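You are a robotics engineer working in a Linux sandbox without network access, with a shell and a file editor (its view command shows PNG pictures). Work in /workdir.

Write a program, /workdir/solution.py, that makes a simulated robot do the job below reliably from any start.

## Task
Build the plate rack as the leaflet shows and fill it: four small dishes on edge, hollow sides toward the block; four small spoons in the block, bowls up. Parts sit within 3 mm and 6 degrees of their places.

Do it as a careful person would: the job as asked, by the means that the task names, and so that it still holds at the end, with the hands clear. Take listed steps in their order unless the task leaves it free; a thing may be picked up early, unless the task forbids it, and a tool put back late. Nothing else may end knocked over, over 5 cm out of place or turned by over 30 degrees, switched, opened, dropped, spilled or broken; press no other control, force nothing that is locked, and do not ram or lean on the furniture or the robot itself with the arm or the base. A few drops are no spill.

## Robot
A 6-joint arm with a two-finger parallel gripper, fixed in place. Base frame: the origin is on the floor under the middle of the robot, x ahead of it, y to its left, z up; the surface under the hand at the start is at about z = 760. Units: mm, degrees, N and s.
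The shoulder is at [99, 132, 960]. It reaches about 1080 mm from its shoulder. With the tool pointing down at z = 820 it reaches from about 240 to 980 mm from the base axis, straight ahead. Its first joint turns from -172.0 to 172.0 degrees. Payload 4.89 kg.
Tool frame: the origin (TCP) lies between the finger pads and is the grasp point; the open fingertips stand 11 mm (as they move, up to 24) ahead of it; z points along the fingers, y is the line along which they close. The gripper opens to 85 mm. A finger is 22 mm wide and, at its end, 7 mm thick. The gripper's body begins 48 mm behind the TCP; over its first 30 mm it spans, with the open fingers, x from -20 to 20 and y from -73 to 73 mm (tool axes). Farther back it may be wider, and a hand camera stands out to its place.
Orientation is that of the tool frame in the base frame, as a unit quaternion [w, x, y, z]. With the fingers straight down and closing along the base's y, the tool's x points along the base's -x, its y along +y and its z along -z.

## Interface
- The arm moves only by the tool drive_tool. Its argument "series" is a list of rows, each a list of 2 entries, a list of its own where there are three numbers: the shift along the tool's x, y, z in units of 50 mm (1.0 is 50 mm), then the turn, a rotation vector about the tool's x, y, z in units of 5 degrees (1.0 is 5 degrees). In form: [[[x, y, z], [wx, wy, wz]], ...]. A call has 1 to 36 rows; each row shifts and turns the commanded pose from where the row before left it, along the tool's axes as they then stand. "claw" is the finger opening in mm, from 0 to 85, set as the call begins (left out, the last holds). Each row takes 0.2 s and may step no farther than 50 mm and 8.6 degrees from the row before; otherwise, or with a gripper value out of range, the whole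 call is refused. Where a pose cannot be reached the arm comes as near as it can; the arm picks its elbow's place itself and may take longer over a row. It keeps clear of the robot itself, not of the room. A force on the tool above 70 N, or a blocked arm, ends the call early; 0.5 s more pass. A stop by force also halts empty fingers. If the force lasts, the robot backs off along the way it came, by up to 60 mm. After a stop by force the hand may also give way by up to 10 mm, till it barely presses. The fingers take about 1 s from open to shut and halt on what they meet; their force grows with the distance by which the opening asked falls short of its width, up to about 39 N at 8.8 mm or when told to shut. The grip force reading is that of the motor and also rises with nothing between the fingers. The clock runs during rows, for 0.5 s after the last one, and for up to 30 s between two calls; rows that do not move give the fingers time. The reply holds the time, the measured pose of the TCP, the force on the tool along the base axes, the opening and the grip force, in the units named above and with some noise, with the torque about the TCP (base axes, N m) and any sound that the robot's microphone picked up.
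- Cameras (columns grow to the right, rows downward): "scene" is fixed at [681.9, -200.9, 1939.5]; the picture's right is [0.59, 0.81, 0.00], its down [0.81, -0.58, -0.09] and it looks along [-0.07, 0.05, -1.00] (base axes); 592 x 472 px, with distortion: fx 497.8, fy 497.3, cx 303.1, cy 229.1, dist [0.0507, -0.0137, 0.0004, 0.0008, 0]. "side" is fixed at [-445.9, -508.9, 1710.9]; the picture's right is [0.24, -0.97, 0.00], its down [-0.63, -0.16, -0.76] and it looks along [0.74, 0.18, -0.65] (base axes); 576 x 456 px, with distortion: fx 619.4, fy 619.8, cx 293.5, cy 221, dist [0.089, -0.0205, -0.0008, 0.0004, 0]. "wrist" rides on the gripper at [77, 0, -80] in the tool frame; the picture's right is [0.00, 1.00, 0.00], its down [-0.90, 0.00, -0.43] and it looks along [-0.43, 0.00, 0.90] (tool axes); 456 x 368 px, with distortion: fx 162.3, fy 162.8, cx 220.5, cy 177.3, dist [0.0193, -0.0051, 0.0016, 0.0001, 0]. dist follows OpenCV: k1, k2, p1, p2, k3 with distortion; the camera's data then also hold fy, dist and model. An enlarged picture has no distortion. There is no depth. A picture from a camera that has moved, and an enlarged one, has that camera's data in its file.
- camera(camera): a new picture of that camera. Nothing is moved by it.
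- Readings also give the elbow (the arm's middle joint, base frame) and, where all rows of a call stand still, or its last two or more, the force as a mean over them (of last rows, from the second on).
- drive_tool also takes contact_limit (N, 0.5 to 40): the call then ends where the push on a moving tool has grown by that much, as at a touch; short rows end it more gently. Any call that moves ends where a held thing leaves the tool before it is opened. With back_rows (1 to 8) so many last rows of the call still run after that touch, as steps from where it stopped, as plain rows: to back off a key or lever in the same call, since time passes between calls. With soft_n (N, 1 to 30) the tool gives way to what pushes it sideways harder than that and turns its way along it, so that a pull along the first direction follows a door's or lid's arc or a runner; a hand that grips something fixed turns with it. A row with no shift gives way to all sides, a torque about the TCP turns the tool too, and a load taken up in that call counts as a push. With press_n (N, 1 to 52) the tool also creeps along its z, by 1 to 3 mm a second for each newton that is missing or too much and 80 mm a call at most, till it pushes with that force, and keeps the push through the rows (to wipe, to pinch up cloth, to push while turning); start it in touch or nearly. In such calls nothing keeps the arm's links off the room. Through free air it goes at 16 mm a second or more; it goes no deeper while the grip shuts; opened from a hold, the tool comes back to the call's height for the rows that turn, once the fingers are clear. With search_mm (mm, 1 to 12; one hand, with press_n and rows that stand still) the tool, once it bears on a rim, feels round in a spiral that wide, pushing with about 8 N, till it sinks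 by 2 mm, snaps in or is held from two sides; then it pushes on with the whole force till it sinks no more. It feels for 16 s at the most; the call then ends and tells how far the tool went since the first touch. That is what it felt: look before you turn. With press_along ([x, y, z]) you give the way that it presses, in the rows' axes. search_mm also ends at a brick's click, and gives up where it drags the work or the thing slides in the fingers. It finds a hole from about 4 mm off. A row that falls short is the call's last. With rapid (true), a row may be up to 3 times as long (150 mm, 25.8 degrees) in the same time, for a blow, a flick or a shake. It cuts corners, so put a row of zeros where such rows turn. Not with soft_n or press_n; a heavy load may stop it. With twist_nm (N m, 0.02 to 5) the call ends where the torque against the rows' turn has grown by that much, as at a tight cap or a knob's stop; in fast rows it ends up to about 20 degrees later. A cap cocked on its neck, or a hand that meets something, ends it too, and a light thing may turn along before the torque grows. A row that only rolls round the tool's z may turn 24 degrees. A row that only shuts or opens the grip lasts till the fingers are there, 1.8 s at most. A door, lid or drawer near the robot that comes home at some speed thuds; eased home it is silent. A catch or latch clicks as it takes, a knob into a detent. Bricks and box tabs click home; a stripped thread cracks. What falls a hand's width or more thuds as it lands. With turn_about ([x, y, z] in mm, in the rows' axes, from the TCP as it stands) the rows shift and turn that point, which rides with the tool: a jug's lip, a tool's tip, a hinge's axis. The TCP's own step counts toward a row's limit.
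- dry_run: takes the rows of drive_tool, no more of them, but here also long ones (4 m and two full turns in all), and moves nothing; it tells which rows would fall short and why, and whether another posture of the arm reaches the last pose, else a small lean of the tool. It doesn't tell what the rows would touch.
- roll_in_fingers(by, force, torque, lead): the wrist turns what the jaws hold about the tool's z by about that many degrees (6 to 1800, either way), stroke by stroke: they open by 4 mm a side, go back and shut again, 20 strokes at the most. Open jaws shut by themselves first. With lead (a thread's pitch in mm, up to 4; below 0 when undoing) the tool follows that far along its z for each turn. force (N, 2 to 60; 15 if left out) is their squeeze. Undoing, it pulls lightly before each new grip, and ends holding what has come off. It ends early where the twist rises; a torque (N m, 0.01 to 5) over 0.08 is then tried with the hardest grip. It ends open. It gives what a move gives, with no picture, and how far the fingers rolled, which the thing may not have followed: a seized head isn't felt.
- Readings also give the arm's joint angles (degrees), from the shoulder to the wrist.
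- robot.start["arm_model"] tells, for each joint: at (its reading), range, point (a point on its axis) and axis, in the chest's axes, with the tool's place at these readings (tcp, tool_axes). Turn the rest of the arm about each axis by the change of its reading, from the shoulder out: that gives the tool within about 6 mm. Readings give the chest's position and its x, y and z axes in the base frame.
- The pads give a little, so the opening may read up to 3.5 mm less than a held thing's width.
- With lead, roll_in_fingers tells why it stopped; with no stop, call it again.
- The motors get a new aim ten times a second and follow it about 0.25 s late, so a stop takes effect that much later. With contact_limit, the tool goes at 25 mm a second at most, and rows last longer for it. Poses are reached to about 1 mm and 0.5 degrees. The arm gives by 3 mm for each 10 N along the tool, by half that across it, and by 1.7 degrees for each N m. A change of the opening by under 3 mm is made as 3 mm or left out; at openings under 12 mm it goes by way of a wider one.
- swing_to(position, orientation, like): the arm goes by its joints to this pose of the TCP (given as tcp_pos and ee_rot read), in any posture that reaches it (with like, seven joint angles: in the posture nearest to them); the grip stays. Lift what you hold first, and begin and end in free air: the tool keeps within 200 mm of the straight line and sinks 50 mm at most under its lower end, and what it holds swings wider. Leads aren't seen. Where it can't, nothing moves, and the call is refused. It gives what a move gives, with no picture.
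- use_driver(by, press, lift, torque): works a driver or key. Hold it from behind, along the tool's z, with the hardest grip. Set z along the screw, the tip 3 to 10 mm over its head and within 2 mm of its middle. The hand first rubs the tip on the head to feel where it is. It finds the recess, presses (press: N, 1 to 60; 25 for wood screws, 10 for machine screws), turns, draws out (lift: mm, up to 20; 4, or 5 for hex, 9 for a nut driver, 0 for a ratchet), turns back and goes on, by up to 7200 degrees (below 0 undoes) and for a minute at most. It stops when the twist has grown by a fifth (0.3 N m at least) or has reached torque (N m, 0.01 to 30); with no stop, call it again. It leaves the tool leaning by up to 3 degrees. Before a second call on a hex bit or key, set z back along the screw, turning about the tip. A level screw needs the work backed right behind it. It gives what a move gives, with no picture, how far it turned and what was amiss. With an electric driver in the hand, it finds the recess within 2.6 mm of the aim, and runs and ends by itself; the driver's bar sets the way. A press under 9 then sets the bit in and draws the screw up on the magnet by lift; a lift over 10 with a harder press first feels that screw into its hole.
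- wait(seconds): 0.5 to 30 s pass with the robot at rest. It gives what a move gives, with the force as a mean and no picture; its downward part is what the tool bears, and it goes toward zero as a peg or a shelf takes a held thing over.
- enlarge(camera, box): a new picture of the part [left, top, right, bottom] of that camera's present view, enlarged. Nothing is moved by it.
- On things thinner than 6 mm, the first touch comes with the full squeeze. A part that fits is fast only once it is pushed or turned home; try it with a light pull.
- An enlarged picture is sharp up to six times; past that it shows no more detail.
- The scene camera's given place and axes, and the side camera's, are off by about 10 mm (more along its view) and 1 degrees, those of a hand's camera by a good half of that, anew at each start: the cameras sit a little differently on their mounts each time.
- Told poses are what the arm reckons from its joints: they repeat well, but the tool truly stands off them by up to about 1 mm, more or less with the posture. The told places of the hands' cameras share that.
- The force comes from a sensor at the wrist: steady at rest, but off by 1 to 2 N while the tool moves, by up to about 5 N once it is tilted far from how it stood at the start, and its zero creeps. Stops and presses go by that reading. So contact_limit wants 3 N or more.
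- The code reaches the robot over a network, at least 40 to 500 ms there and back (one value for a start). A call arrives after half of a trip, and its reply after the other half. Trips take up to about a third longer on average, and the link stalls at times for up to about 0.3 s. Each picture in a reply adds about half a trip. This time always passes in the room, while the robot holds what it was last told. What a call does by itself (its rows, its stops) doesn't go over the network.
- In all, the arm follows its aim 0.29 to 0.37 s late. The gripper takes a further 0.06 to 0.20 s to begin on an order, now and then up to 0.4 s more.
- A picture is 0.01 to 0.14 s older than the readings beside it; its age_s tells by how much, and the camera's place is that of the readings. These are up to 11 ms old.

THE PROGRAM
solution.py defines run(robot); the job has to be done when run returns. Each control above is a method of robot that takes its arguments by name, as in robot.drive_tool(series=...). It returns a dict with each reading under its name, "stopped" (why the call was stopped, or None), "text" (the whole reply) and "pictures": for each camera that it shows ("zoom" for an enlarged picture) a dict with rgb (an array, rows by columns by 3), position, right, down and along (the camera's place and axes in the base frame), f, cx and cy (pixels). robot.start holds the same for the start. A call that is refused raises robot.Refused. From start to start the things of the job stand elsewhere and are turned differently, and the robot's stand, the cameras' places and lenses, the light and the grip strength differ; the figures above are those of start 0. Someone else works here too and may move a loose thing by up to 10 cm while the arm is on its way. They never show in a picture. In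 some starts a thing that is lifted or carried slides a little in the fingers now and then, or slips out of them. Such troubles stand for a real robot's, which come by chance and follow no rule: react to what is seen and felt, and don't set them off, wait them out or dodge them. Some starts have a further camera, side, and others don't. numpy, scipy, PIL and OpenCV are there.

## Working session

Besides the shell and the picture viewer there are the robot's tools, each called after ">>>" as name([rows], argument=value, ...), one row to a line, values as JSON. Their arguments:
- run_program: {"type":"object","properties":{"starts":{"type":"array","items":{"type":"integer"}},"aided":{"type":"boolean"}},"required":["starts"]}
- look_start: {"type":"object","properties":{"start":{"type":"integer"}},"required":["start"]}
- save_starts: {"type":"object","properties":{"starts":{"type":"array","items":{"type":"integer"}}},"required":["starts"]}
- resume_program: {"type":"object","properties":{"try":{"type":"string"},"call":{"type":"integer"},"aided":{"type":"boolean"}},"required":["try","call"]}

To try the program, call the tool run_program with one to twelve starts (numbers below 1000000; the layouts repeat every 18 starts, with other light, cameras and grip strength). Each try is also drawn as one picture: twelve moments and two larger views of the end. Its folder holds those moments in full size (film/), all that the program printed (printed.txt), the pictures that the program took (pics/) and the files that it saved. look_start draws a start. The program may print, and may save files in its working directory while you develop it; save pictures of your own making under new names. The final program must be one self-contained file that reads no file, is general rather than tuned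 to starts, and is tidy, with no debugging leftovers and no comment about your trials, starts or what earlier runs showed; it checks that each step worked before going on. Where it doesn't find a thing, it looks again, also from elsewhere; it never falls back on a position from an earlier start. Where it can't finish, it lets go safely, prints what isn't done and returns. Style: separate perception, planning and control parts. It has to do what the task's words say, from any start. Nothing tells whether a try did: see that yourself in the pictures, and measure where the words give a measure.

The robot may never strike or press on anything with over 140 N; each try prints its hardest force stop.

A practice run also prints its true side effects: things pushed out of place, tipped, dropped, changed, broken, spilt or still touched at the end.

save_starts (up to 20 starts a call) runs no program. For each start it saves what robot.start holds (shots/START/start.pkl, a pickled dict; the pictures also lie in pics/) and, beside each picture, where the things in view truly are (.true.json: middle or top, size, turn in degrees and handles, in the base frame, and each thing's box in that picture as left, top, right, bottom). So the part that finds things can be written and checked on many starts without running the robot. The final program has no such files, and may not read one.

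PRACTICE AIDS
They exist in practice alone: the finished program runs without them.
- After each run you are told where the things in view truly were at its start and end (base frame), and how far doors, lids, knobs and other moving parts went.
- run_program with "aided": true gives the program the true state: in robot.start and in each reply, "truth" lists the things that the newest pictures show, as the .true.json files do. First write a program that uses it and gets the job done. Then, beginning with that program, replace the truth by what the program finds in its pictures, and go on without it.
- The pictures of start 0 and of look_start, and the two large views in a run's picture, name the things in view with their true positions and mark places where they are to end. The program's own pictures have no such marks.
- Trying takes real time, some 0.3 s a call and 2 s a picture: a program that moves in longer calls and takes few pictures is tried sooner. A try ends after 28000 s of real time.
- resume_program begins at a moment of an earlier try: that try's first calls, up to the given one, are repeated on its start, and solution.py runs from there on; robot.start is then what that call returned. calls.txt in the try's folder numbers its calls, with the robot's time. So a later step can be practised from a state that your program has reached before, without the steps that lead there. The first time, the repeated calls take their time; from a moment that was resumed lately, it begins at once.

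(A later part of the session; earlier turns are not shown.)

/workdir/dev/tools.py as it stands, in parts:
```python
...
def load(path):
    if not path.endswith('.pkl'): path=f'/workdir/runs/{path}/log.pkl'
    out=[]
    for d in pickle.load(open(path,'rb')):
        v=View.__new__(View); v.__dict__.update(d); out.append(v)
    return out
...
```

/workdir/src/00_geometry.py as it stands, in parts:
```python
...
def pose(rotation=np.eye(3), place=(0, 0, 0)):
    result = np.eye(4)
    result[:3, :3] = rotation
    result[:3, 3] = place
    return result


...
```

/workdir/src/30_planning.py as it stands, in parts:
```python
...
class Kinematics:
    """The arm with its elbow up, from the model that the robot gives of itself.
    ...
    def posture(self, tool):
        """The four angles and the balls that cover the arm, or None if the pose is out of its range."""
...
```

```bash
cd /workdir && cat dev/lib1.py; echo ------; cat dev/e5.py; echo -----; cat dev/ortho.py; cat mont.py; ls shots/0 shots/0/pics; cat shots/0/pics/*scene.true.json | head -c 3000
```

```text
import pickle
np.set_printoptions(precision=2,suppress=True,linewidth=160)
HAND_CAMERA = pose(np.c_[EY, unit([-0.9026, 0, -0.4305]), unit([-0.4305, 0, 0.9026])], [77, 0, -80])
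HOLES = np.array([[x, y, 0.0] for y in (-58, 58) for x in range(-125, 0, 30)])
U=unit([-1,-1,0]); V=unit([1,-1,0])
class View:
    def __init__(self, picture, eye, tool=None):
        self.rgb = np.asarray(picture['rgb'])[..., :3]
        self.eye = eye; self.tool = tool
        self.focal = np.array([picture['f'], picture.get('fy', picture['f'])])
        self.centre = np.array([picture['cx'], picture['cy']])
        self.dist = np.asarray(picture.get('dist', np.zeros(5)), float)
    def project(self, points):
        local = apply(inverse(self.eye), points)
        flat = local[..., :2] / np.maximum(local[..., 2:], 1.0)
        if self.dist.any():
            k1, k2, p1, p2, k3 = self.dist
            x, y = flat[..., 0], flat[..., 1]
            r2 = np.minimum(x * x + y * y, 4.0)
            gain = 1 + r2 * (k1 + r2 * (k2 + r2 * k3))
            flat = np.stack([x * gain + 2 * p1 * x * y + p2 * (r2 + 2 * x * x), y * gain + p1 * (r2 + 2 * y * y) + 2 * p2 * x * y], -1)
        return self.centre + self.focal * flat
    def rays(self, pixels):
        flat = (np.atleast_2d(pixels) - self.centre) / self.focal
        if self.dist.any(): flat = cv2.undistortPoints(flat[:, None], np.eye(3), self.dist)[:, 0]
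        return np.c_[flat, np.ones(len(flat))] @ self.eye[:3, :3].T
    def on_plane(self, pixels, plane):
        rays = self.rays(pixels); n=plane[:3,2]
        return self.eye[:3,3]+rays*(np.dot(plane[:3,3]-self.eye[:3,3],n)/(rays@n))[:,None]
def reading_pose(r):
    w,x,y,z=r['ee_rot']; return pose(Rotation.from_quat([x,y,z,w]).as_matrix(),r['tcp_pos'])
def told(p):
    R=np.c_[p['right'],p['down'],p['along']]; u,_,vt=np.linalg.svd(R); return pose(u@vt,p['position'])
class Arm:
    def __init__(s,robot):
        s.robot=robot; s.r=robot.start; s.aim=s.T; s.log=[]; s.mount=HAND_CAMERA.copy(); s.offs=[]; s.base_pic=robot.start['pictures'].get('wrist') or robot.camera(camera='wrist')['pictures']['wrist']
        s.scene={k:v for k,v in robot.start['pictures'].items()}
    @property
    def T(s): return reading_pose(s.r)
    def say(s,t=''):
        r=s.r; print('t%.0f'%r['clock'],t,np.array(r['tcp_pos']),'F',r.get('mean force',r['wrist_force']),'M',r['moment'],'w',r['width'],r['grip_force'],r['stopped'] or '',r.get('sound',''))
    def follow(s,poses,rest=0,**kw):
        rows=[]; a=s.aim
        for b in poses:
            d=inverse(a)@b; rows.append([(d[:3,3]/50).tolist(),(rotation_vector(d)/5).tolist()]); a=b
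        rows+=[[[0,0,0],[0,0,0]]]*rest
        while rows:
            s.r=s.robot.drive_tool(series=rows[:36],**kw); rows=rows[36:]
            if s.r['stopped']: s.aim=s.T; return False
        s.aim=a
        if any(k in kw for k in('press_n','soft_n')): s.aim=s.T
        return True
    def go(s,T,step=40,tr=7,rest=0,**kw):
        d,an=apart(s.aim,T); n=int(max(1,np.ceil(d/step),np.ceil(an/tr)))
        ok=s.follow([blend(s.aim,T,(i+1)/n) for i in range(n)],rest,**kw)
        if ok and (d>30 or an>10) and 'contact_limit' not in kw: s.aim=blend(s.aim,s.T,0.4)
        return ok
    def fine(s,T,pts=((0,0,0),),tol=0.4,n=5):
        for k in range(n):
            e=np.linalg.norm(apply(T,pts)-apply(s.T,pts),axis=1).max()
            if e<tol: break
            s.aim=blend(s.aim,s.T,0.5); s.go(T)
        print('  fine',k,round(e,2))
    def hold(s,n=1,**kw): s.follow([],n,**kw)
    def grip(s,w): s.hold(1,claw=w); s.hold(2)
    def view(s,p):
        eye=told(p); s.offs.append(eye[:3,3]-(s.T@HAND_CAMERA)[:3,3])
        tool=shift(-np.mean(s.offs[-12:],0))@eye@inverse(HAND_CAMERA)
        v=View(p,tool@s.mount,tool); v.width=s.r['width']; s.log.append(v.__dict__); return v
    def pic(s,pts=None,m=3):
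        if pts is None: return s.view(s.robot.camera(camera='wrist')['pictures']['wrist'])
        v=View(s.base_pic,s.T@s.mount); q=v.project(pts); h,w=v.rgb.shape[:2]
        box=[max(0,q[:,0].min()-m),max(0,q[:,1].min()-m),min(w,q[:,0].max()+m),min(h,q[:,1].max()+m)]
        return s.view(s.robot.enlarge(camera='wrist',box=[float(b) for b in box])['pictures']['zoom'])
    def fixed(s,cam,pts,m=8):
        if cam not in s.scene: s.scene[cam]=s.robot.camera(camera=cam)['pictures'][cam]
        p=s.scene[cam]; v=View(p,told(p)); q=v.project(pts); h,w=v.rgb.shape[:2]
        box=[max(0,q[:,0].min()-m),max(0,q[:,1].min()-m),min(w,q[:,0].max()+m),min(h,q[:,1].max()+m)]
        p=s.robot.enlarge(camera=cam,box=[float(b) for b in box])['pictures']['zoom']
        v=View(p,told(p),s.T); v.cam=cam; s.log.append(v.__dict__); return v
    def lookpose(s,target,dist,along,top):
        along=unit(along); down=-unit(np.asarray(top,float)-along*np.dot(top,along))
        return pose(np.c_[np.cross(down,along),down,along],np.asarray(target)-along*dist)@inverse(s.mount)
    def save(s): pickle.dump((s.log,s.mount),open('log.pkl','wb'))
def dots(v):
    im=v.rgb.astype(np.float32); g=im[...,0]
    k=cv2.getStructuringElement(cv2.MORPH_RECT,(31,31))
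    bg=cv2.morphologyEx(cv2.GaussianBlur(g,(0,0),1),cv2.MORPH_CLOSE,k)
    bgb=cv2.morphologyEx(cv2.GaussianBlur(im[...,2],(0,0),1),cv2.MORPH_CLOSE,k)
    ratio=g/np.maximum(bg,1); m=(ratio<0.6)&(bg>1.4*bgb)
    lab,n=ndimage.label(m); out=[]
    for i,sl in enumerate(ndimage.find_objects(lab)):
        a=(lab[sl]==i+1).sum()
        if a<15 or a>600 or a<0.5*lab[sl].size: continue
        w=np.clip((0.85-ratio)/0.35,0,1)*ndimage.binary_dilation(lab==i+1,iterations=2)
        ys,xs=np.nonzero(w); ww=w[ys,xs]; out.append([np.average(xs,weights=ww),np.average(ys,weights=ww)])
    return np.array(out)
def match(v,B,model=HOLES,d=None):
    d=dots(v) if d is None else d
    X=apply(inverse(B),v.on_plane(d,B)); zc=X[:,0]+1j*X[:,1]; m=model[:,0]+1j*model[:,1]; best=None
    for i,j in itertools.combinations(range(len(m)),2):
        for k,l in itertools.permutations(range(len(d)),2):
            w=(zc[k]-zc[l])/(m[i]-m[j])
            if abs(w-1)>0.2: continue
            q=zc[k]+w*(m-m[i]); D=np.abs(q[:,None]-zc[None]); sc=np.exp(-D.min(1)**2/18).sum()-abs(q.mean()-m.mean())/100
            if best is None or sc>best[0]: best=(sc,D)
    D=best[1]; idx=[i for i in range(len(m)) if D[i].min()<4]
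    return model[idx],d[D.argmin(1)[idx]]
def fit_flat(v,B,M,d):
    f=lambda x:B@nudge([x[0],x[1],0,0,0,x[2]])
    s=least_squares(lambda x:(v.project(apply(f(x),M))-d).ravel(),np.zeros(3),loss='soft_l1'); return f(s.x),np.sqrt((s.fun**2).mean())
def calibrate(a,B):
    obs=[]
    for yaw,tilt,d,off in [(0,25,200,-70),(-80,30,220,0),(0,-5,240,60),(0,30,210,70),(80,30,220,0),(150,10,230,0)]:
        x=rotation(UP*yaw)@(-B[:3,1]); along=-UP*np.cos(np.radians(tilt))-x*np.sin(np.radians(tilt))
        a.go(a.lookpose(apply(B,[-65+off,0,0])-x*22,d,along,x),rest=1,claw=0)
        v=a.pic(apply(B,corners([-140,10],[-72,72],[0]))); obs.append((v,)+match(v,B))
    def res(x):
        out=[]
        for v,M,d in obs:
            v.eye=v.tool@HAND_CAMERA@nudge(x[:6]); out.append(((v.project(apply(B@nudge([x[6],x[7],x[8],0,0,x[9]]),M))-d)/v.focal*220).ravel())
        return np.concatenate(out)
    s=least_squares(res,np.zeros(10),loss='soft_l1',f_scale=.3); x=s.x
    a.mount=HAND_CAMERA@nudge(x[:6]); print('calib',x,np.sqrt((s.fun**2).mean()),[len(o[1]) for o in obs])
    return B@nudge([x[6],x[7],x[8],0,0,x[9]])
def things(robot,name): return [t for t in robot.start['truth'] if t['name']==name]
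------
DIV=divider(cross=78,L=125,rad=2.8)
BASE=np.concatenate([polyline([[-150,-75,0],[150,-75,0],[150,75,0],[-150,75,0]],8,closed=True)]+[arc(h,3.15,EX,EY,n=8) for h in HOLES])
def see_base(a,B):
    v=a.pic(apply(B,corners([-155,60],[-80,80],[0])))
    M,d=match(v,B); B2,e=fit_flat(v,B,M,d); B3,q,n=fit([v],BASE,B2,[2,2,0,0,0,1]); print('base',B2[:3,3],bearing(B2[:3,0]),len(M),e,'|',(inverse(B2)@B3)[:3,3],rotation_vector(inverse(B2)@B3),q)
    return B2
def run(robot):
    a=Arm(robot)
    t=things(robot,'plate rack base')[0]
    B=frame(t['centre'][:2]+[780.],UP,heading(t['yaw']))
    divs=sorted([np.array(t['centre']) for t in things(robot,'wire divider')],key=lambda c:c@U)
    try:
        a.go(frame(B[:3,3]+[0,0,250]-V*60,-UP,-V),claw=0)
        B=calibrate(a,B)
        for k,(di,tilt) in enumerate([(0,0),(4,20),(1,0)]):
            a.go(frame(B[:3,3]+[0,0,230],-UP,-V),claw=20)
            D=frame(divs[di]+[0,0,62],UP,V); vs=[]
            for s in (35,-35):
                a.go(frame(D[:3,3]+[0,0,75]+U*s+V*10,-UP,-V),rest=1); vs.append(a.pic(apply(D,corners([-62,62],[-12,12],[-120,5]))))
            D,q,n=fit(vs,DIV,D,[3,4,2,3,1,1]); print('div',D[:3,3],D[:3,2],bearing(D[:3,0]),q)
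            G=D@turn(EX,tilt*np.sign(np.cross(D[:3,0],UP)@U))@frame([0,0,0],-UP,-EX)@shift(0,0,-6)
            a.go(G@shift(0,0,-35)); a.fine(G@shift(0,0,-35)); a.go(G,step=8,contact_limit=6); a.say('at')
            a.grip(0); a.say('gripped')
            H=inverse(a.T)@D
            a.go(shift(0,0,20)@a.aim,step=5,rest=2); a.say('lifted')
            a.go(shift(0,0,150)@a.aim,step=30)
            P=B@shift(-125+30*k,0,127)@turn(UP,90)
            a.go(shift(0,0,170)@P@inverse(H),rest=1)
            a.go(shift(0,0,40)@P@inverse(H),rest=1)
            v=a.pic(apply(a.T@H,corners([-62,62],[-12,12],[-130,5])))
            D2,q,n=fit([v],DIV,v.tool@H,[3,0.5,2,3,2,.3]); H2=inverse(v.tool)@D2; print('in hand',(inverse(H)@H2)[:3,3],rotation_vector(inverse(H)@H2),q,n)
            if tilt: H=H2
            v=a.pic(apply(a.T@H,corners([-62,-50],[-12,12],[-130,-100])))
            tips=apply(H,[[58,0,-127],[-58,0,-127]])
            T=P@inverse(H); a.go(shift(0,0,6)@T); a.fine(shift(0,0,6)@T,tips,0.5)
            a.pic(apply(B,corners([-155,60],[-80,80],[0])))
            a.pic(apply(a.T@H,corners([-62,-50],[-12,12],[-130,-100])))
            a.hold(3); a.say('above')
            for i in range(3):
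                a.go(shift(0,0,-18)@T,step=2,contact_limit=4+4*i); a.hold(3); a.say('down'); print('   depth',T[2,3]-a.T[2,3])
                if T[2,3]-a.T[2,3]>8: break
            a.pic(apply(a.T@H,corners([-62,-50],[-12,12],[-130,-100])))
            a.grip(16); a.say('open'); a.go(a.aim@shift(0,0,-40),step=10); a.go(shift(0,0,40)@a.aim,rest=1)
            see_base(a,B)
    finally: a.save()
-----
import sys,pickle,numpy as np,cv2
exec(open('src/00_geometry.py').read()); exec(open('dev/lib1.py').read()); exec(open('dev/fit.py').read())
ims=[]
for s in map(int,sys.argv[1:]):
    st=pickle.load(open(f'shots/{s}/start.pkl','rb')); p=st['pictures']['scene']; v=View(p,told(p))
    import json,glob
    T=json.load(open(glob.glob(f'shots/{s}/pics/*scene.true.json')[0]))['things']
    d=min((np.array(t['centre']) for t in T if t['name']=='wire divider'),key=lambda c:c@U)
    o=np.r_[d[:2],765]-213*U
    uu,vv=np.meshgrid(np.arange(-700,800,2.5),np.arange(600,-600,-2.5))
    P=o+uu[...,None]*U+vv[...,None]*V
    im=sample(v.rgb,v.project(P)).copy()
    for u in range(-700,800,100):
        for w in range(-600,600,100): cv2.circle(im,(int((u+700)/2.5),int((600-w)/2.5)),3 if u==w==0 else 1,(0,255,0),-1)
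    ims.append(im)
show(ims)
import sys
from PIL import Image, ImageDraw
def mont(files,out,cols=3,scale=1.0,label=True):
    ims=[Image.open(f).convert('RGB') for f in files]
    if scale!=1: ims=[i.resize((int(i.width*scale),int(i.height*scale)),Image.LANCZOS) for i in ims]
    w=max(i.width for i in ims); h=max(i.height for i in ims)
    rows=(len(ims)+cols-1)//cols
    W=Image.new('RGB',(w*min(cols,len(ims)),h*rows))
    for k,i in enumerate(ims):
        if label: ImageDraw.Draw(i).text((3,3),files[k].split('/')[-1],fill=(255,255,0))
        W.paste(i,((k%cols)*w,(k//cols)*h))
    W.save(out)
if __name__=='__main__':
    mont(sys.argv[4:],sys.argv[1],int(sys.argv[2]),float(sys.argv[3]))
shots/0:
pics
start.pkl

shots/0/pics:
000_scene.json
000_scene.png
000_scene.true.json
000_side.json
000_side.png
000_side.true.json
000_wrist.json
000_wrist.png
000_wrist.true.json
{"time_s": 0.0, "things": [{"name": "plate rack base", "centre": [606.0, -216.0, 776.0], "size": [300.0, 150.0, 32.0], "yaw": -131.0, "tilt": 0, "foot_top_z": [760.0, 792.0], "box": [213, 206, 346, 284]}, {"name": "wire divider", "centre": [464.0, -384.0, 833.0], "size": [6.0, 124.0, 130.0], "yaw": -135.0, "tilt": 3, "foot_top_z": [768.0, 898.0], "box": [166, 205, 194, 263]}, {"name": "wire divider", "centre": [442.0, -407.0, 833.0], "size": [6.0, 124.0, 130.0], "yaw": -135.0, "tilt": 3, "foot_top_z": [768.0, 898.0], "box": [151, 203, 180, 260]}, {"name": "wire divider", "centre": [419.0, -429.0, 833.0], "size": [6.0, 124.0, 130.0], "yaw": -135.0, "tilt": 3, "foot_top_z": [768.0, 898.0], "box": [136, 201, 167, 258]}, {"name": "wire divider", "centre": [396.0, -452.0, 833.0], "size": [6.0, 124.0, 130.0], "yaw": -135.0, "tilt": 3, "foot_top_z": [768.0, 898.0], "box": [121, 198, 154, 255]}, {"name": "wire divider",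 "centre": [374.0, -475.0, 833.0], "size": [6.0, 124.0, 130.0], "yaw": -135.0, "tilt": 3, "foot_top_z": [768.0, 898.0], "box": [106, 196, 140, 253]}, {"name": "small steel dish", "centre": [868.0, 112.0, 777.0], "size": [141.0, 141.0, 18.0], "yaw": 47.0, "tilt": 0, "foot_top_z": [768.0, 786.0], "box": [430, 225, 491, 286]}, {"name": "small steel dish", "centre": [755.0, -10.0, 777.0], "size": [141.0, 141.0, 18.0], "yaw": 47.0, "tilt": 0, "foot_top_z": [768.0, 786.0], "box": [358, 216, 418, 276]}, {"name": "small steel dish", "centre": [1042.0, 26.0, 777.0], "size": [141.0, 141.0, 18.0], "yaw": 57.0, "tilt": 0, "foot_top_z": [768.0, 786.0], "box": [445, 308, 507, 371]}, {"name": "small steel dish", "centre": [877.0, -122.0, 777.0], "size": [141.0, 141.0, 18.0], "yaw": 47.0, "tilt": 0, "foot_top_z": [768.0, 786.0], "box": [350, 286, 411, 348]}, {"name": "spoon block", "centre": [386.0, -321.0, 798.0], "size": [40.0, 120.0, 60.0], "yaw": -48.0, "tilt": 0, "foot_top_z": [768.0, 828.0], "box": [157, 177, 218, 209]}, {"name": "small steel spoon", "centre": [318.0, -464.0, 778.0], "size": [26.0, 136.0, 6.0], "yaw": -135.0, "tilt": 0, "foot_top_z": [775.0, 781.0], "box": [113, 177, 131, 234]}, {"name": "small steel spoon", "centre": [296.0, -487.0, 778.0], "size": [26.0, 136.0, 6.0], "yaw": -135.0, "tilt": 0, "foot_top_z": [775.0, 781.0], "box": [100, 175, 117, 232]}, {"name": "small steel spoon", "centre": [273.0, -509.0, 778.0], "size": [26.0, 136.0, 6.0], "yaw": -135.0, "tilt": 0, "foot_top_z": [775.0, 781.0], "box": [86, 173, 104, 229]}, {"name": "small steel spoon", "centre": [250.0, -532.0, 778.0], "size": [26.0, 136.0, 6.0], "yaw": -135.0, "tilt": 0, "foot_top_z": [775.0, 781.0], "box": [72, 170, 91, 227]}, {"name": "large blue board", "centre": [873.0, -5.0, 764.0], "size":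 [320.0, 320.0, 8.0], "yaw": -133.0, "tilt": 0, "foot_top_z": [760.0, 768.0], "box": [342, 210, 494, 361]}]}
```

View /workdir/start0/pics/000_side.png

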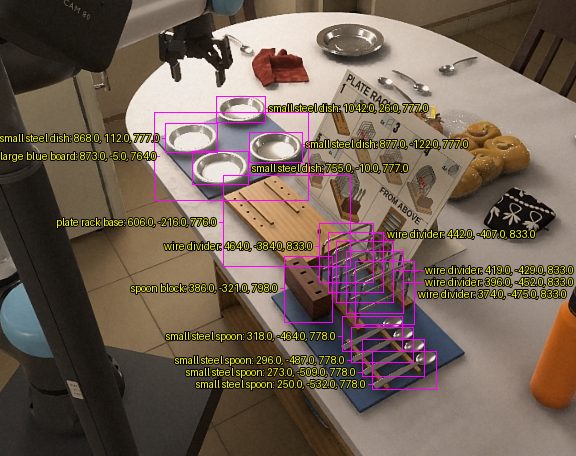

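View /workdir/start0/pics/000_scene.png

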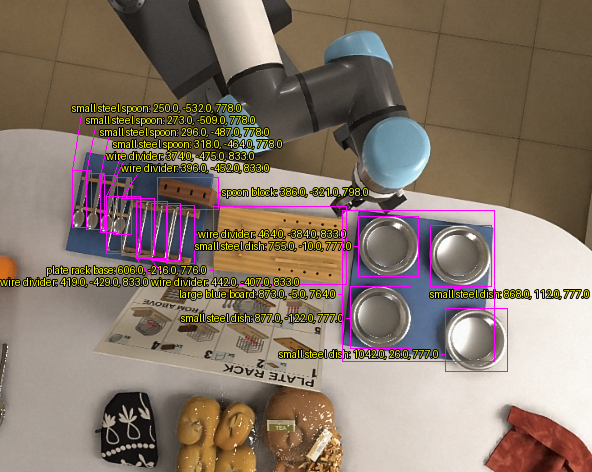

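```bash
cd /workdir && python3 dev/ortho.py 0 1 2 3 4 5 6 7 8 && cp pics/a.png pics/o1.png && python3 dev/ortho.py 9 10 11 12 13 14 15 16 17 && cp pics/a.png pics/o2.png; python3 - <<'E'
import json,glob,pickle,numpy as np
np.set_printoptions(precision=0,suppress=True,linewidth=200)
for s in range(18):
    st=pickle.load(open(f'shots/{s}/start.pkl','rb'))
    T=json.load(open(glob.glob(f'shots/{s}/pics/*scene.true.json')[0]))['things']
    g=lambda n:[t for t in T if t['name']==n]
    b=g('plate rack base')[0]; k=g('spoon block')[0]
    print(s,list(st['pictures']),np.array(st['tcp_pos']),'base',b['centre'][:2],b['yaw'],'blk',k['centre'],k['yaw'],k['tilt'],'dishes',[(*map(int,t['centre']),t['tilt']) for t in g('small steel dish')], 'scene',np.array(st['pictures']['scene']['position']))
E
```

```text
0 ['scene', 'wrist', 'side'] [ 638.  -32. 1095.] base [606.0, -216.0] -131.0 blk [386.0, -321.0, 798.0] -48.0 0 dishes [(868, 112, 777, 0), (755, -10, 777, 0), (1042, 26, 777, 0), (877, -122, 777, 0)] scene [ 682. -201. 1940.]
1 ['scene', 'wrist', 'side'] [ 293. -557. 1016.] base [533.0, -216.0] -138.0 blk [267.0, -337.0, 798.0] -45.0 0 dishes [(800, 118, 777, 0), (702, -15, 777, 0), (995, 7, 777, 0), (836, -114, 777, 0)] scene [ 261.  -31. 1896.]
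2 ['scene', 'wrist', 'side'] [ 556.   69. 1028.] base [526.0, -202.0] -144.0 blk [267.0, -337.0, 798.0] -45.0 0 dishes [(800, 118, 777, 0), (683, 0, 777, 0), (1005, 10, 777, 0), (859, -168, 777, 8)] scene [ 389. -302. 1928.]
3 ['scene', 'wrist', 'side'] [ 489. -265. 1055.] base [544.0, -233.0] -135.0 blk [342.0, -253.0, 796.0] -66.0 6 dishes [(811, 118, 777, 0), (696, -1, 777, 0), (986, -35, 777, 0), (838, -145, 777, 0)] scene [ 802. -431. 1871.]
4 ['scene', 'wrist', 'side'] [ 516.  152. 1081.] base [651.0, -339.0] -135.0 blk [491.0, -296.0, 790.0] 101.0 0 dishes [(926, 21, 777, 0), (804, -92, 777, 0), (1085, -74, 777, 0), (957, -231, 777, 0)] scene [ 848. -265. 1929.]
5 ['scene', 'wrist', 'side'] [ 555.   75. 1030.] base [643.0, -330.0] -137.0 blk [381.0, -417.0, 798.0] 162.0 0 dishes [(929, 10, 777, 0), (814, -109, 777, 0), (1048, -105, 777, 0), (984, -290, 776, 9)] scene [ 739.  -96. 1891.]
6 ['scene', 'wrist', 'side'] [ 473. -166. 1041.] base [509.0, -269.0] -135.0 blk [344.0, -240.0, 790.0] 110.0 0 dishes [(765, 73, 777, 0), (648, -44, 777, 0), (938, -48, 777, 0), (798, -208, 777, 0)] scene [ 667. -447. 1897.]
7 ['scene', 'wrist', 'side'] [ 510.   81. 1094.] base [580.0, -269.0] -135.0 blk [315.0, -332.0, 798.0] -64.0 0 dishes [(852, 81, 777, 0), (724, -25, 777, 0), (1025, -77, 777, 0), (831, -152, 777, 0)] scene [ 271.  -56. 1863.]
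8 ['scene', 'wrist', 'side'] [ 586.  114. 1038.] base [615.0, -163.0] -135.0 blk [463.0, -136.0, 790.0] -38.0 0 dishes [(880, 183, 777, 0), (762, 67, 777, 0), (1053, 85, 777, 0), (878, -51, 777, 0)] scene [ 704. -469. 2240.]
9 ['scene', 'wrist', 'side'] [ 525.  195. 1006.] base [686.0, -304.0] -135.0 blk [622.0, -162.0, 790.0] 96.0 0 dishes [(912, 56, 777, 0), (806, -71, 777, 0), (1120, -12, 776, 9), (933, -178, 777, 0)] scene [ 551.  186. 1914.]
10 ['scene', 'wrist', 'side'] [ 224. -555. 1113.] base [509.0, -269.0] -135.0 blk [365.0, -206.0, 790.0] 169.0 0 dishes [(794, 83, 777, 0), (665, -22, 777, 0), (924, -37, 777, 0), (770, -150, 777, 0)] scene [ 198.  -67. 1870.]
11 ['scene', 'wrist', 'side'] [ 559.   32. 1034.] base [613.0, -225.0] -136.0 blk [404.0, -267.0, 797.0] 132.0 7 dishes [(876, 110, 777, 0), (762, -11, 777, 0), (1046, 17, 777, 0), (923, -149, 777, 0)] scene [ 501. -262. 1929.]
12 ['scene', 'wrist', 'side'] [ 271. -400. 1096.] base [452.0, -272.0] -130.0 blk [216.0, -383.0, 798.0] -36.0 0 dishes [(767, 39, 777, 0), (647, -76, 777, 0), (890, -91, 777, 0), (762, -195, 777, 0)] scene [ 385.  122. 1836.]
13 ['scene', 'wrist', 'side'] [ 535. -212. 1064.] base [638.0, -246.0] -140.0 blk [357.0, -366.0, 798.0] -90.0 0 dishes [(935, 93, 777, 0), (806, -12, 777, 0), (1101, -14, 777, 0), (911, -141, 777, 0)] scene [ 790. -559. 1875.]
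14 ['scene', 'wrist', 'side'] [ 530.  180. 1047.] base [571.0, -263.0] -138.0 blk [332.0, -323.0, 798.0] -40.0 0 dishes [(825, 89, 777, 0), (717, -37, 777, 0), (1008, 22, 777, 0), (843, -145, 777, 0)] scene [ 395.   69. 1911.]
15 ['scene', 'wrist', 'side'] [ 489. -357. 1090.] base [629.0, -259.0] -136.0 blk [373.0, -373.0, 798.0] -45.0 0 dishes [(907, 74, 777, 0), (789, -44, 777, 0), (1071, -59, 777, 0), (907, -161, 777, 0)] scene [ 718. -495. 1887.]
16 ['scene', 'wrist', 'side'] [ 409. -333. 1028.] base [625.0, -332.0] -134.0 blk [373.0, -443.0, 798.0] -45.0 0 dishes [(928, 7, 777, 0), (795, -93, 777, 0), (1028, -126, 777, 0), (954, -294, 775, 8)] scene [ 421. -452. 1886.]
17 ['scene', 'wrist', 'side'] [ 517. -285. 1077.] base [538.0, -295.0] -133.0 blk [267.0, -408.0, 798.0] -45.0 0 dishes [(799, 35, 777, 0), (685, -85, 777, 0), (1003, -38, 776, 8), (805, -199, 777, 0)] scene [ 769. -316. 1935.]
```

View /workdir/pics/o1.png

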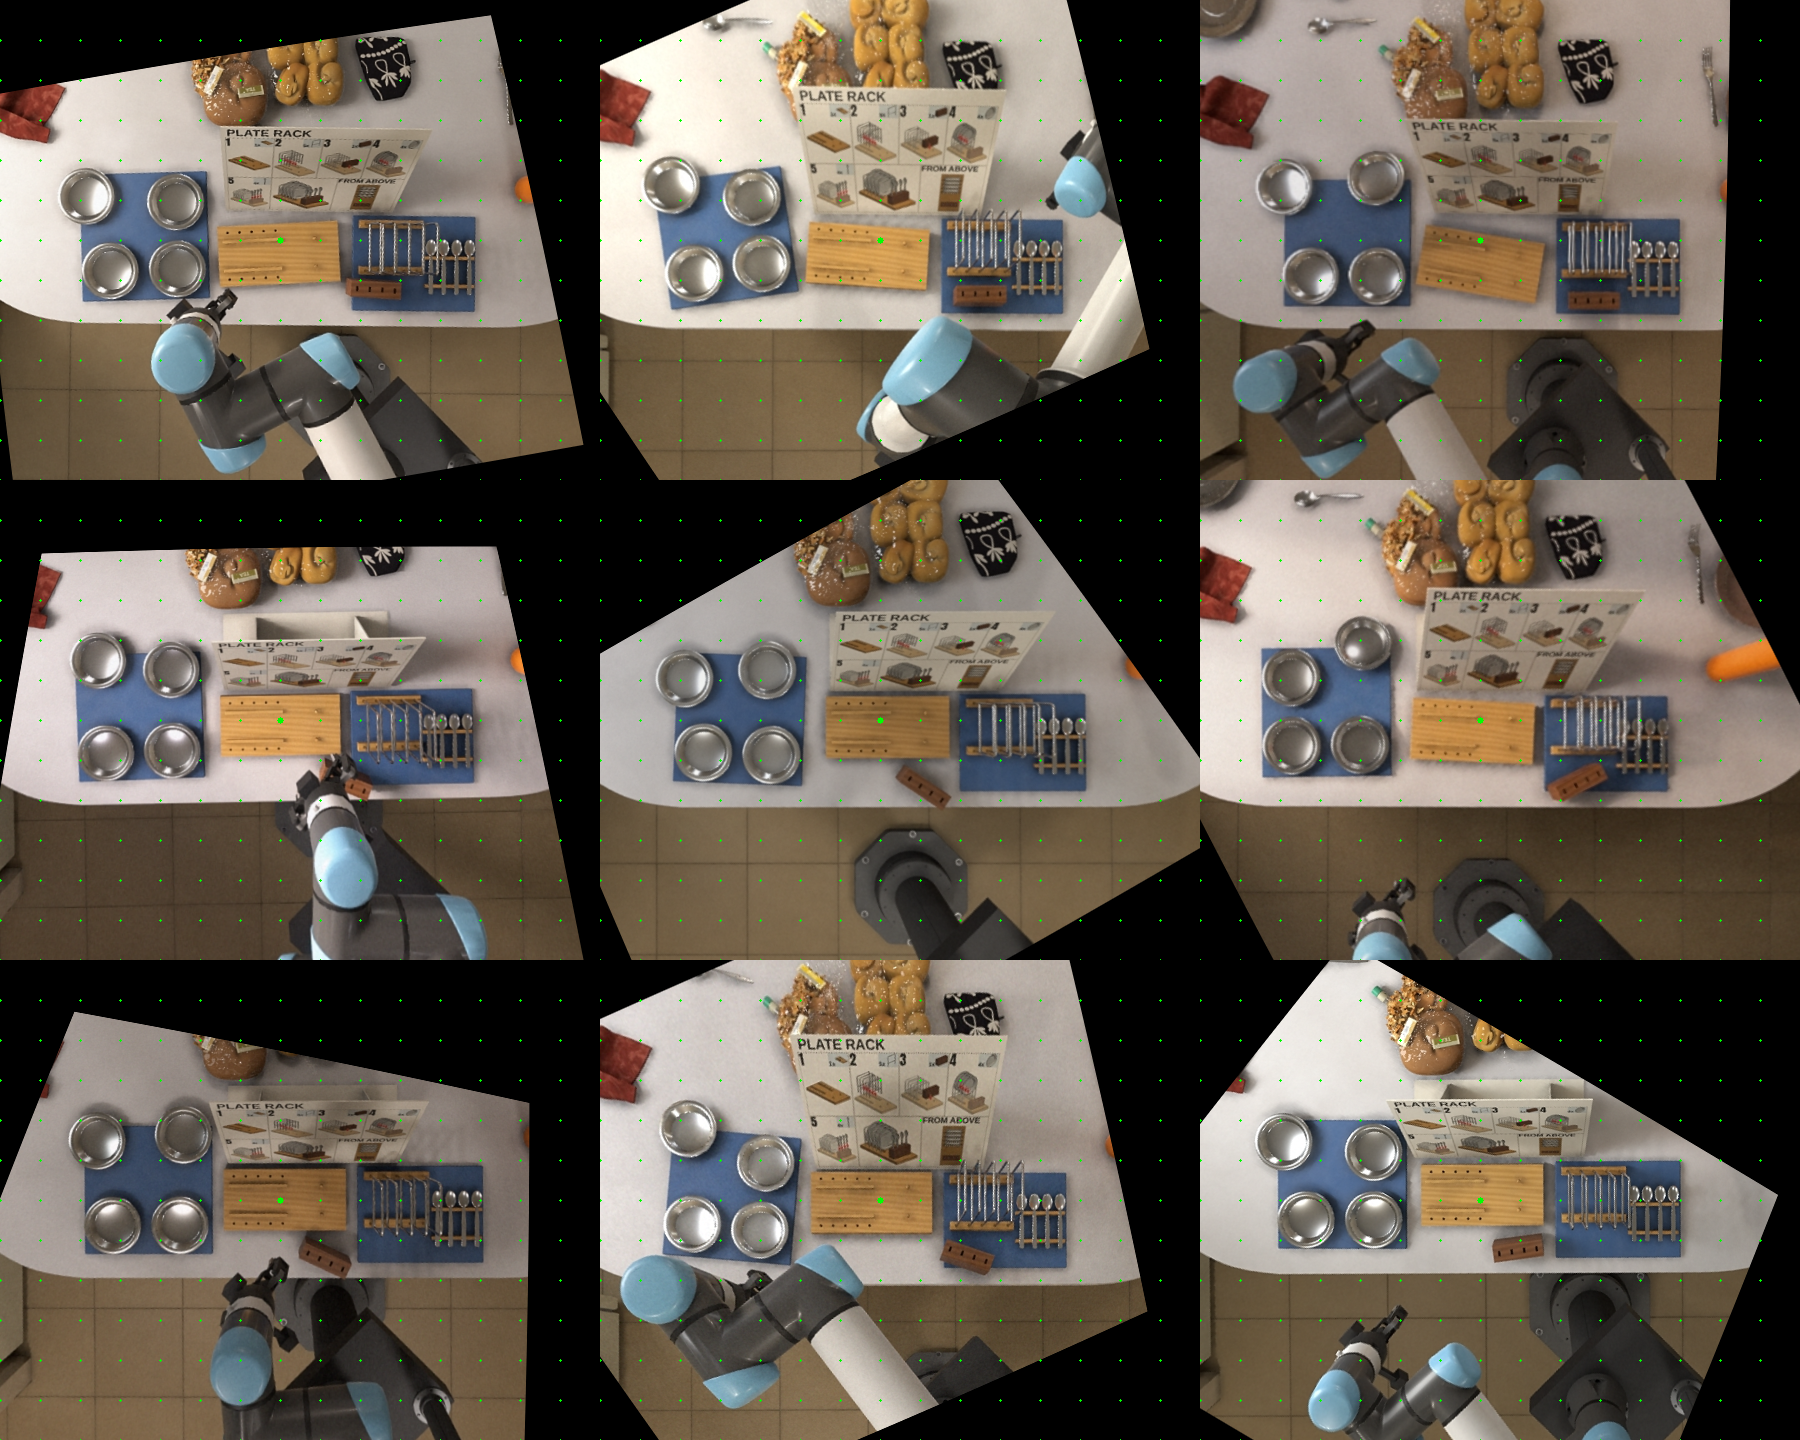

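View /workdir/pics/o2.png

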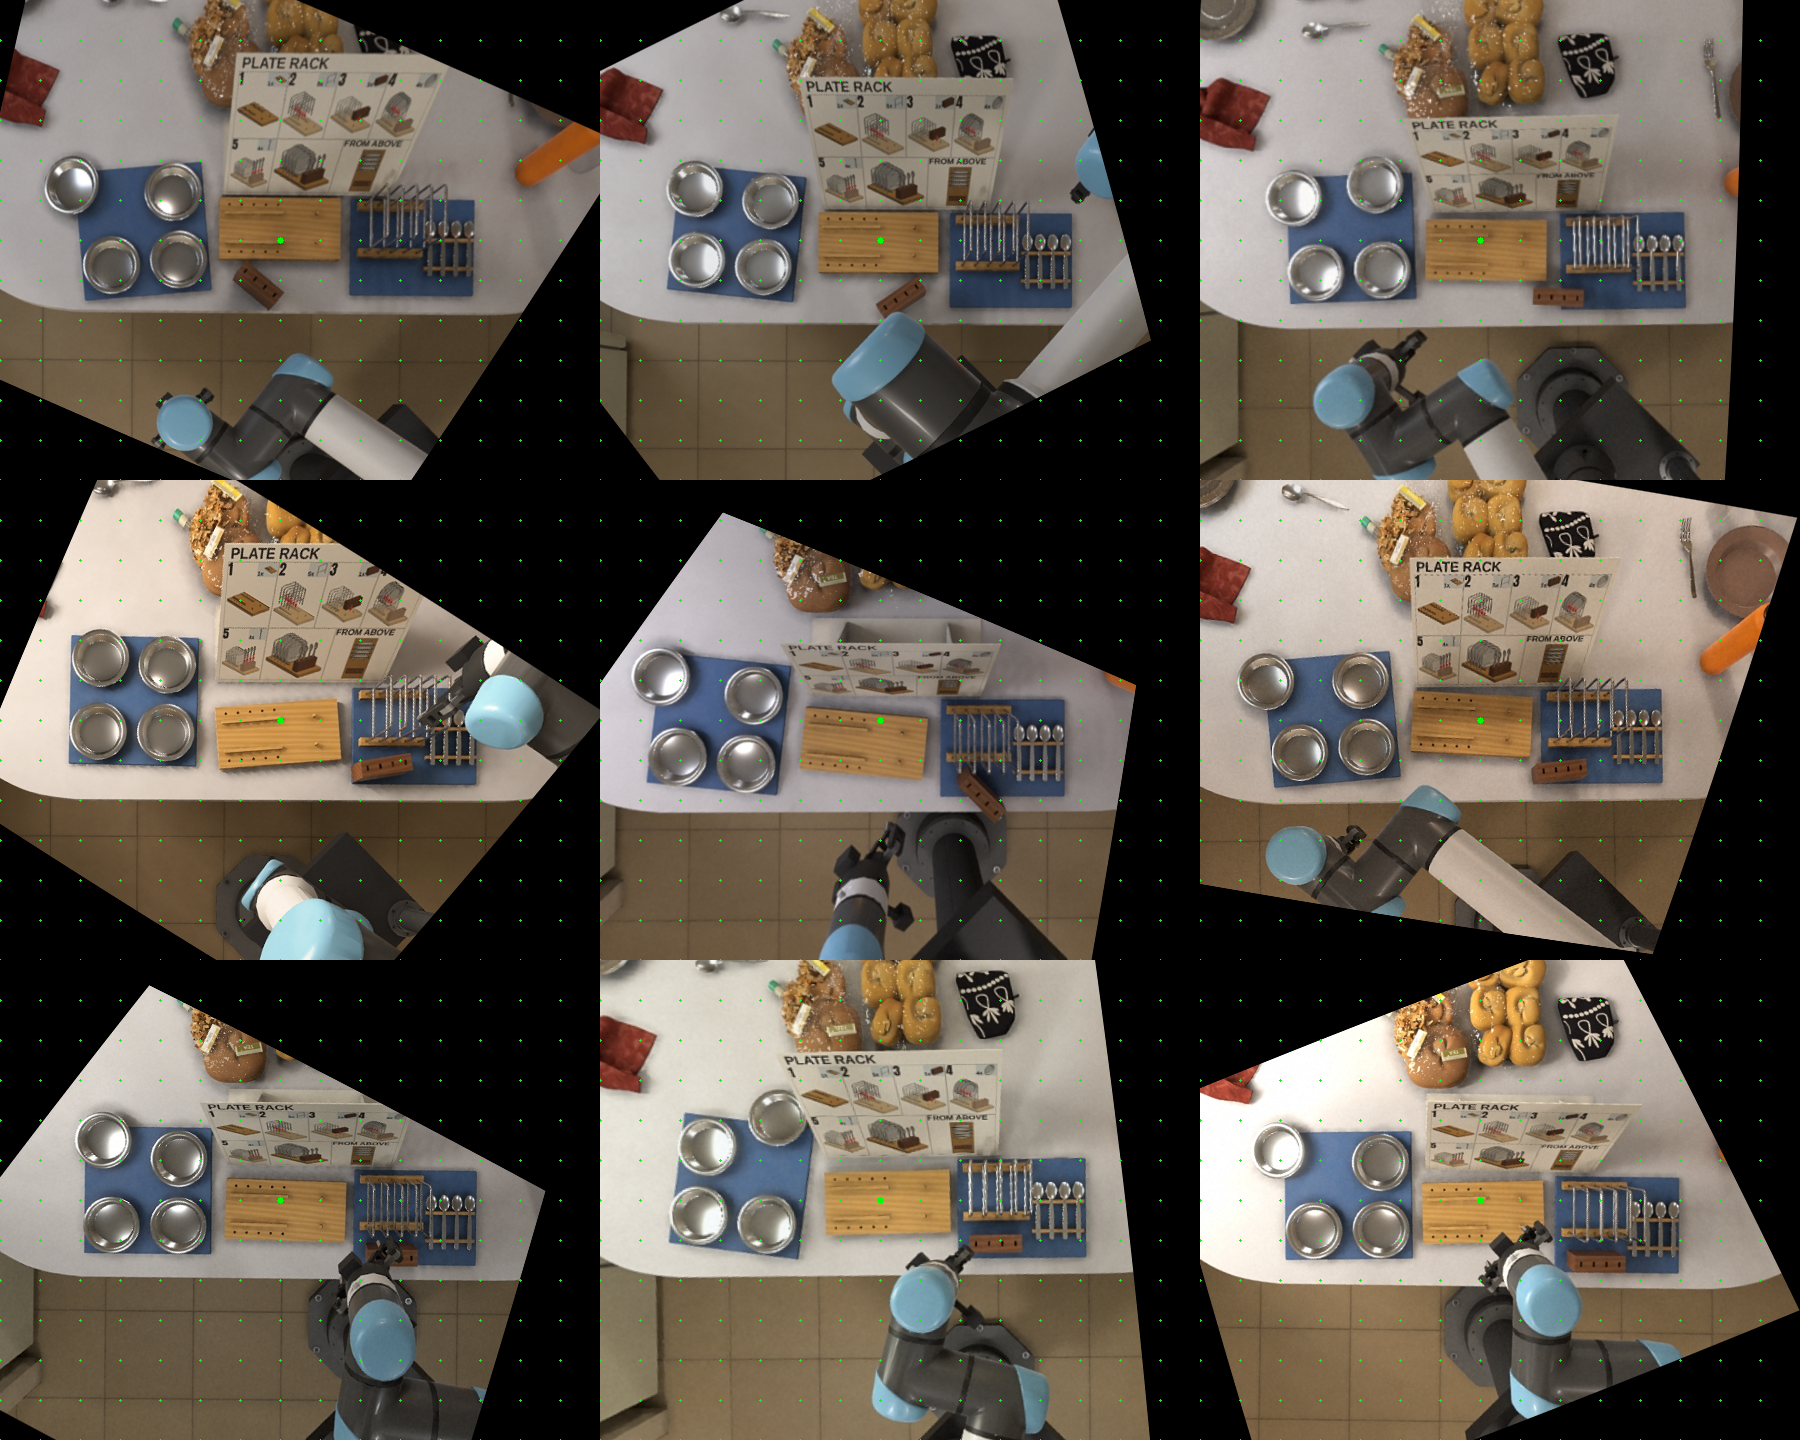

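```bash
cd /workdir && python3 - <<'E'
exec(open('dev/tools.py').read().split("if __name__")[0])
st=pickle.load(open('shots/0/start.pkl','rb'))
print(st.keys()); 
for k,v in st['arm_model'].items(): print(k,v)
for s in range(0,18,2):
    st=pickle.load(open(f'shots/{s}/start.pkl','rb')); kin=Kinematics(st)
    w,x,y,z=st['ee_rot']; T=pose(Rotation.from_quat([x,y,z,w]).as_matrix(),st['tcp_pos'])
    p=kin.posture(T); print(st['joint angles'],p[0],st['elbow'],p[1][9,:3],kin.upper_arm,kin.forearm,kin.link,kin.hand,kin.foot)
E
grep -n "fall short\|joint 3" runs/01[2-5]*/printed.txt | cut -c1-600 | head
```

```text
dict_keys(['stopped', 'text', 'clock', 'tcp_pos', 'ee_rot', 'wrist_force', 'moment', 'width', 'grip_force', 'joint angles', 'elbow', 'chest position', 'chest axes', 'pictures', 'arm_model'])
at [-16.54, 9.95, 0.0, 86.16, 95.99, 90.04, -16.56]
range [[-170.0, 170.0], [-95.0, 112.0], [0.0, 0.0], [2.0, 164.0], [-66.0, 273.0], [-170.0, 170.0], [-175.0, 175.0]]
point [[60.0, 0.0, 0.0], [99.3, 132.3, 0.0], [99.3, 132.3, 0.0], [132.4, -14.2, 418.6], [506.0, -125.2, 376.9], [542.2, -3.4, 376.9], [637.8, -31.9, 276.7]]
axis [[0.0, 0.0, 1.0], [0.2847, 0.9586, 0.0], [0.0, 0.0, 0.0], [0.2847, 0.9586, 0.0], [-0.2847, -0.9586, 0.0], [-0.9586, 0.2847, 0.002], [-0.0021, -0.0001, -1.0]]
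slides [False, False, False, False, False, False, False]
tcp [637.5, -31.9, 134.7]
tool_axes [[-1.0, -0.0004, 0.0021], [-0.0004, 1.0, -0.0001], [-0.0021, -0.0001, -1.0]]
[-16.5, 9.9, 0.0, 86.2, 96.0, 90.0, -16.6] [-16.53  -0.11  -0.03 -16.53] [132.0, -14.0, 1378.9] [ 116.77   -9.48 1381.21] 424.9865082783007 391.9591045603866 141.39183144722324 142.00031690105484 [ 59.9   0.1 960.1]
[-7.6, 1.1, 0.0, 106.0, 107.1, 90.0, -7.6] [-7.65  0.    0.   -7.65] [69.0, 5.9, 1384.9] [  74.46    5.25 1384.75] 424.96844431809836 392.038416925658 141.48395668767543 142.0 [ 60.    0.1 960. ]
[2.3, -3.5, 0.0, 102.5, 99.0, 90.0, 2.2] [2.26 0.   0.   2.26] [33.8, 6.0, 1384.2] [  22.27    5.64 1383.23] 424.9751881926337 392.0483878999267 141.40445537535228 142.00003521126322 [ 59.9   0.1 959.9]
[-39.3, -7.4, 0.0, 112.0, 104.6, 90.0, -39.3] [-39.29   0.07  -0.09 -39.29] [21.9, 40.0, 1381.0] [  21.99   40.14 1381.55] 424.98332892129525 392.02656719431593 141.43203456402784 142.00007042252057 [ 59.9    0.09 960.1 ]
[-2.1, 5.8, 0.0, 99.3, 105.0, 90.1, -2.1] [-2.15 -0.11 -0.12 -2.15] [103.1, 4.9, 1383.1] [ 104.36    5.24 1382.7 ] 424.9938860365558 391.99640887463 141.40215839293694 142.100457423631 [ 60.    -0.11 960.  ]
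[-87.0, 9.7, 0.0, 83.7, 93.5, 90.0, -86.9] [-86.97   0.     0.   -86.97] [71.1, -71.1, 1379.0] [  69.79  -50.52 1382.06] 425.02092926546345 391.96521125812666 141.37931248948684 142.10003518648418 [ 60.1   0.  960.1]
[-79.5, -7.9, 0.0, 104.2, 96.4, 89.9, -79.5] [-79.51   0.02   0.11 -79.51] [56.0, 58.9, 1380.9] [  53.     76.14 1378.26] 425.0513414077978 392.06349010135034 141.42535133419315 142.10017593233317 [ 60.   -0.1 960.1]
[5.6, 0.7, 0.0, 103.4, 104.2, 90.0, 5.6] [5.55 0.   0.   5.55] [64.9, 7.0, 1385.0] [  64.01    7.39 1385.01] 425.038433470611 391.9521640553702 141.47862170889286 142.0 [ 60.2   -0.01 960.  ]
[-59.7, -1.5, 0.0, 108.6, 107.1, 90.0, -59.7] [-59.73   0.     0.   -59.73] [60.0, 13.0, 1384.9] [  63.06    8.41 1384.91] 424.94890902695784 391.97317566466415 141.40445537535237 142.10003518648395 [ 59.9   0.  960. ]
runs/014_start6/printed.txt:1:would fall short: row 22, 23, 24, 25, 26, 27, 28 (row 22: joint 3 at its end (1 is at the shoulder); short by 8.0 mm and 1.0 degrees; no clear posture reaches the last pose from here; it does with the tool turned by [5.0, -25.0, 16.0] degrees about the base axes) 36
runs/014_start6/printed.txt:56:dry run refused would fall short: row 12, 13 (row 12: joint 3 at its end (1 is at the shoulder); short by 6.0 mm and 1.0 degrees; no clear posture reaches the last pose from here; it does with the tool turned by [20.0, -22.0, 2.0] degrees about the base axes) 13 [ -7.52  -8.62 -15.02  -2.41]
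```

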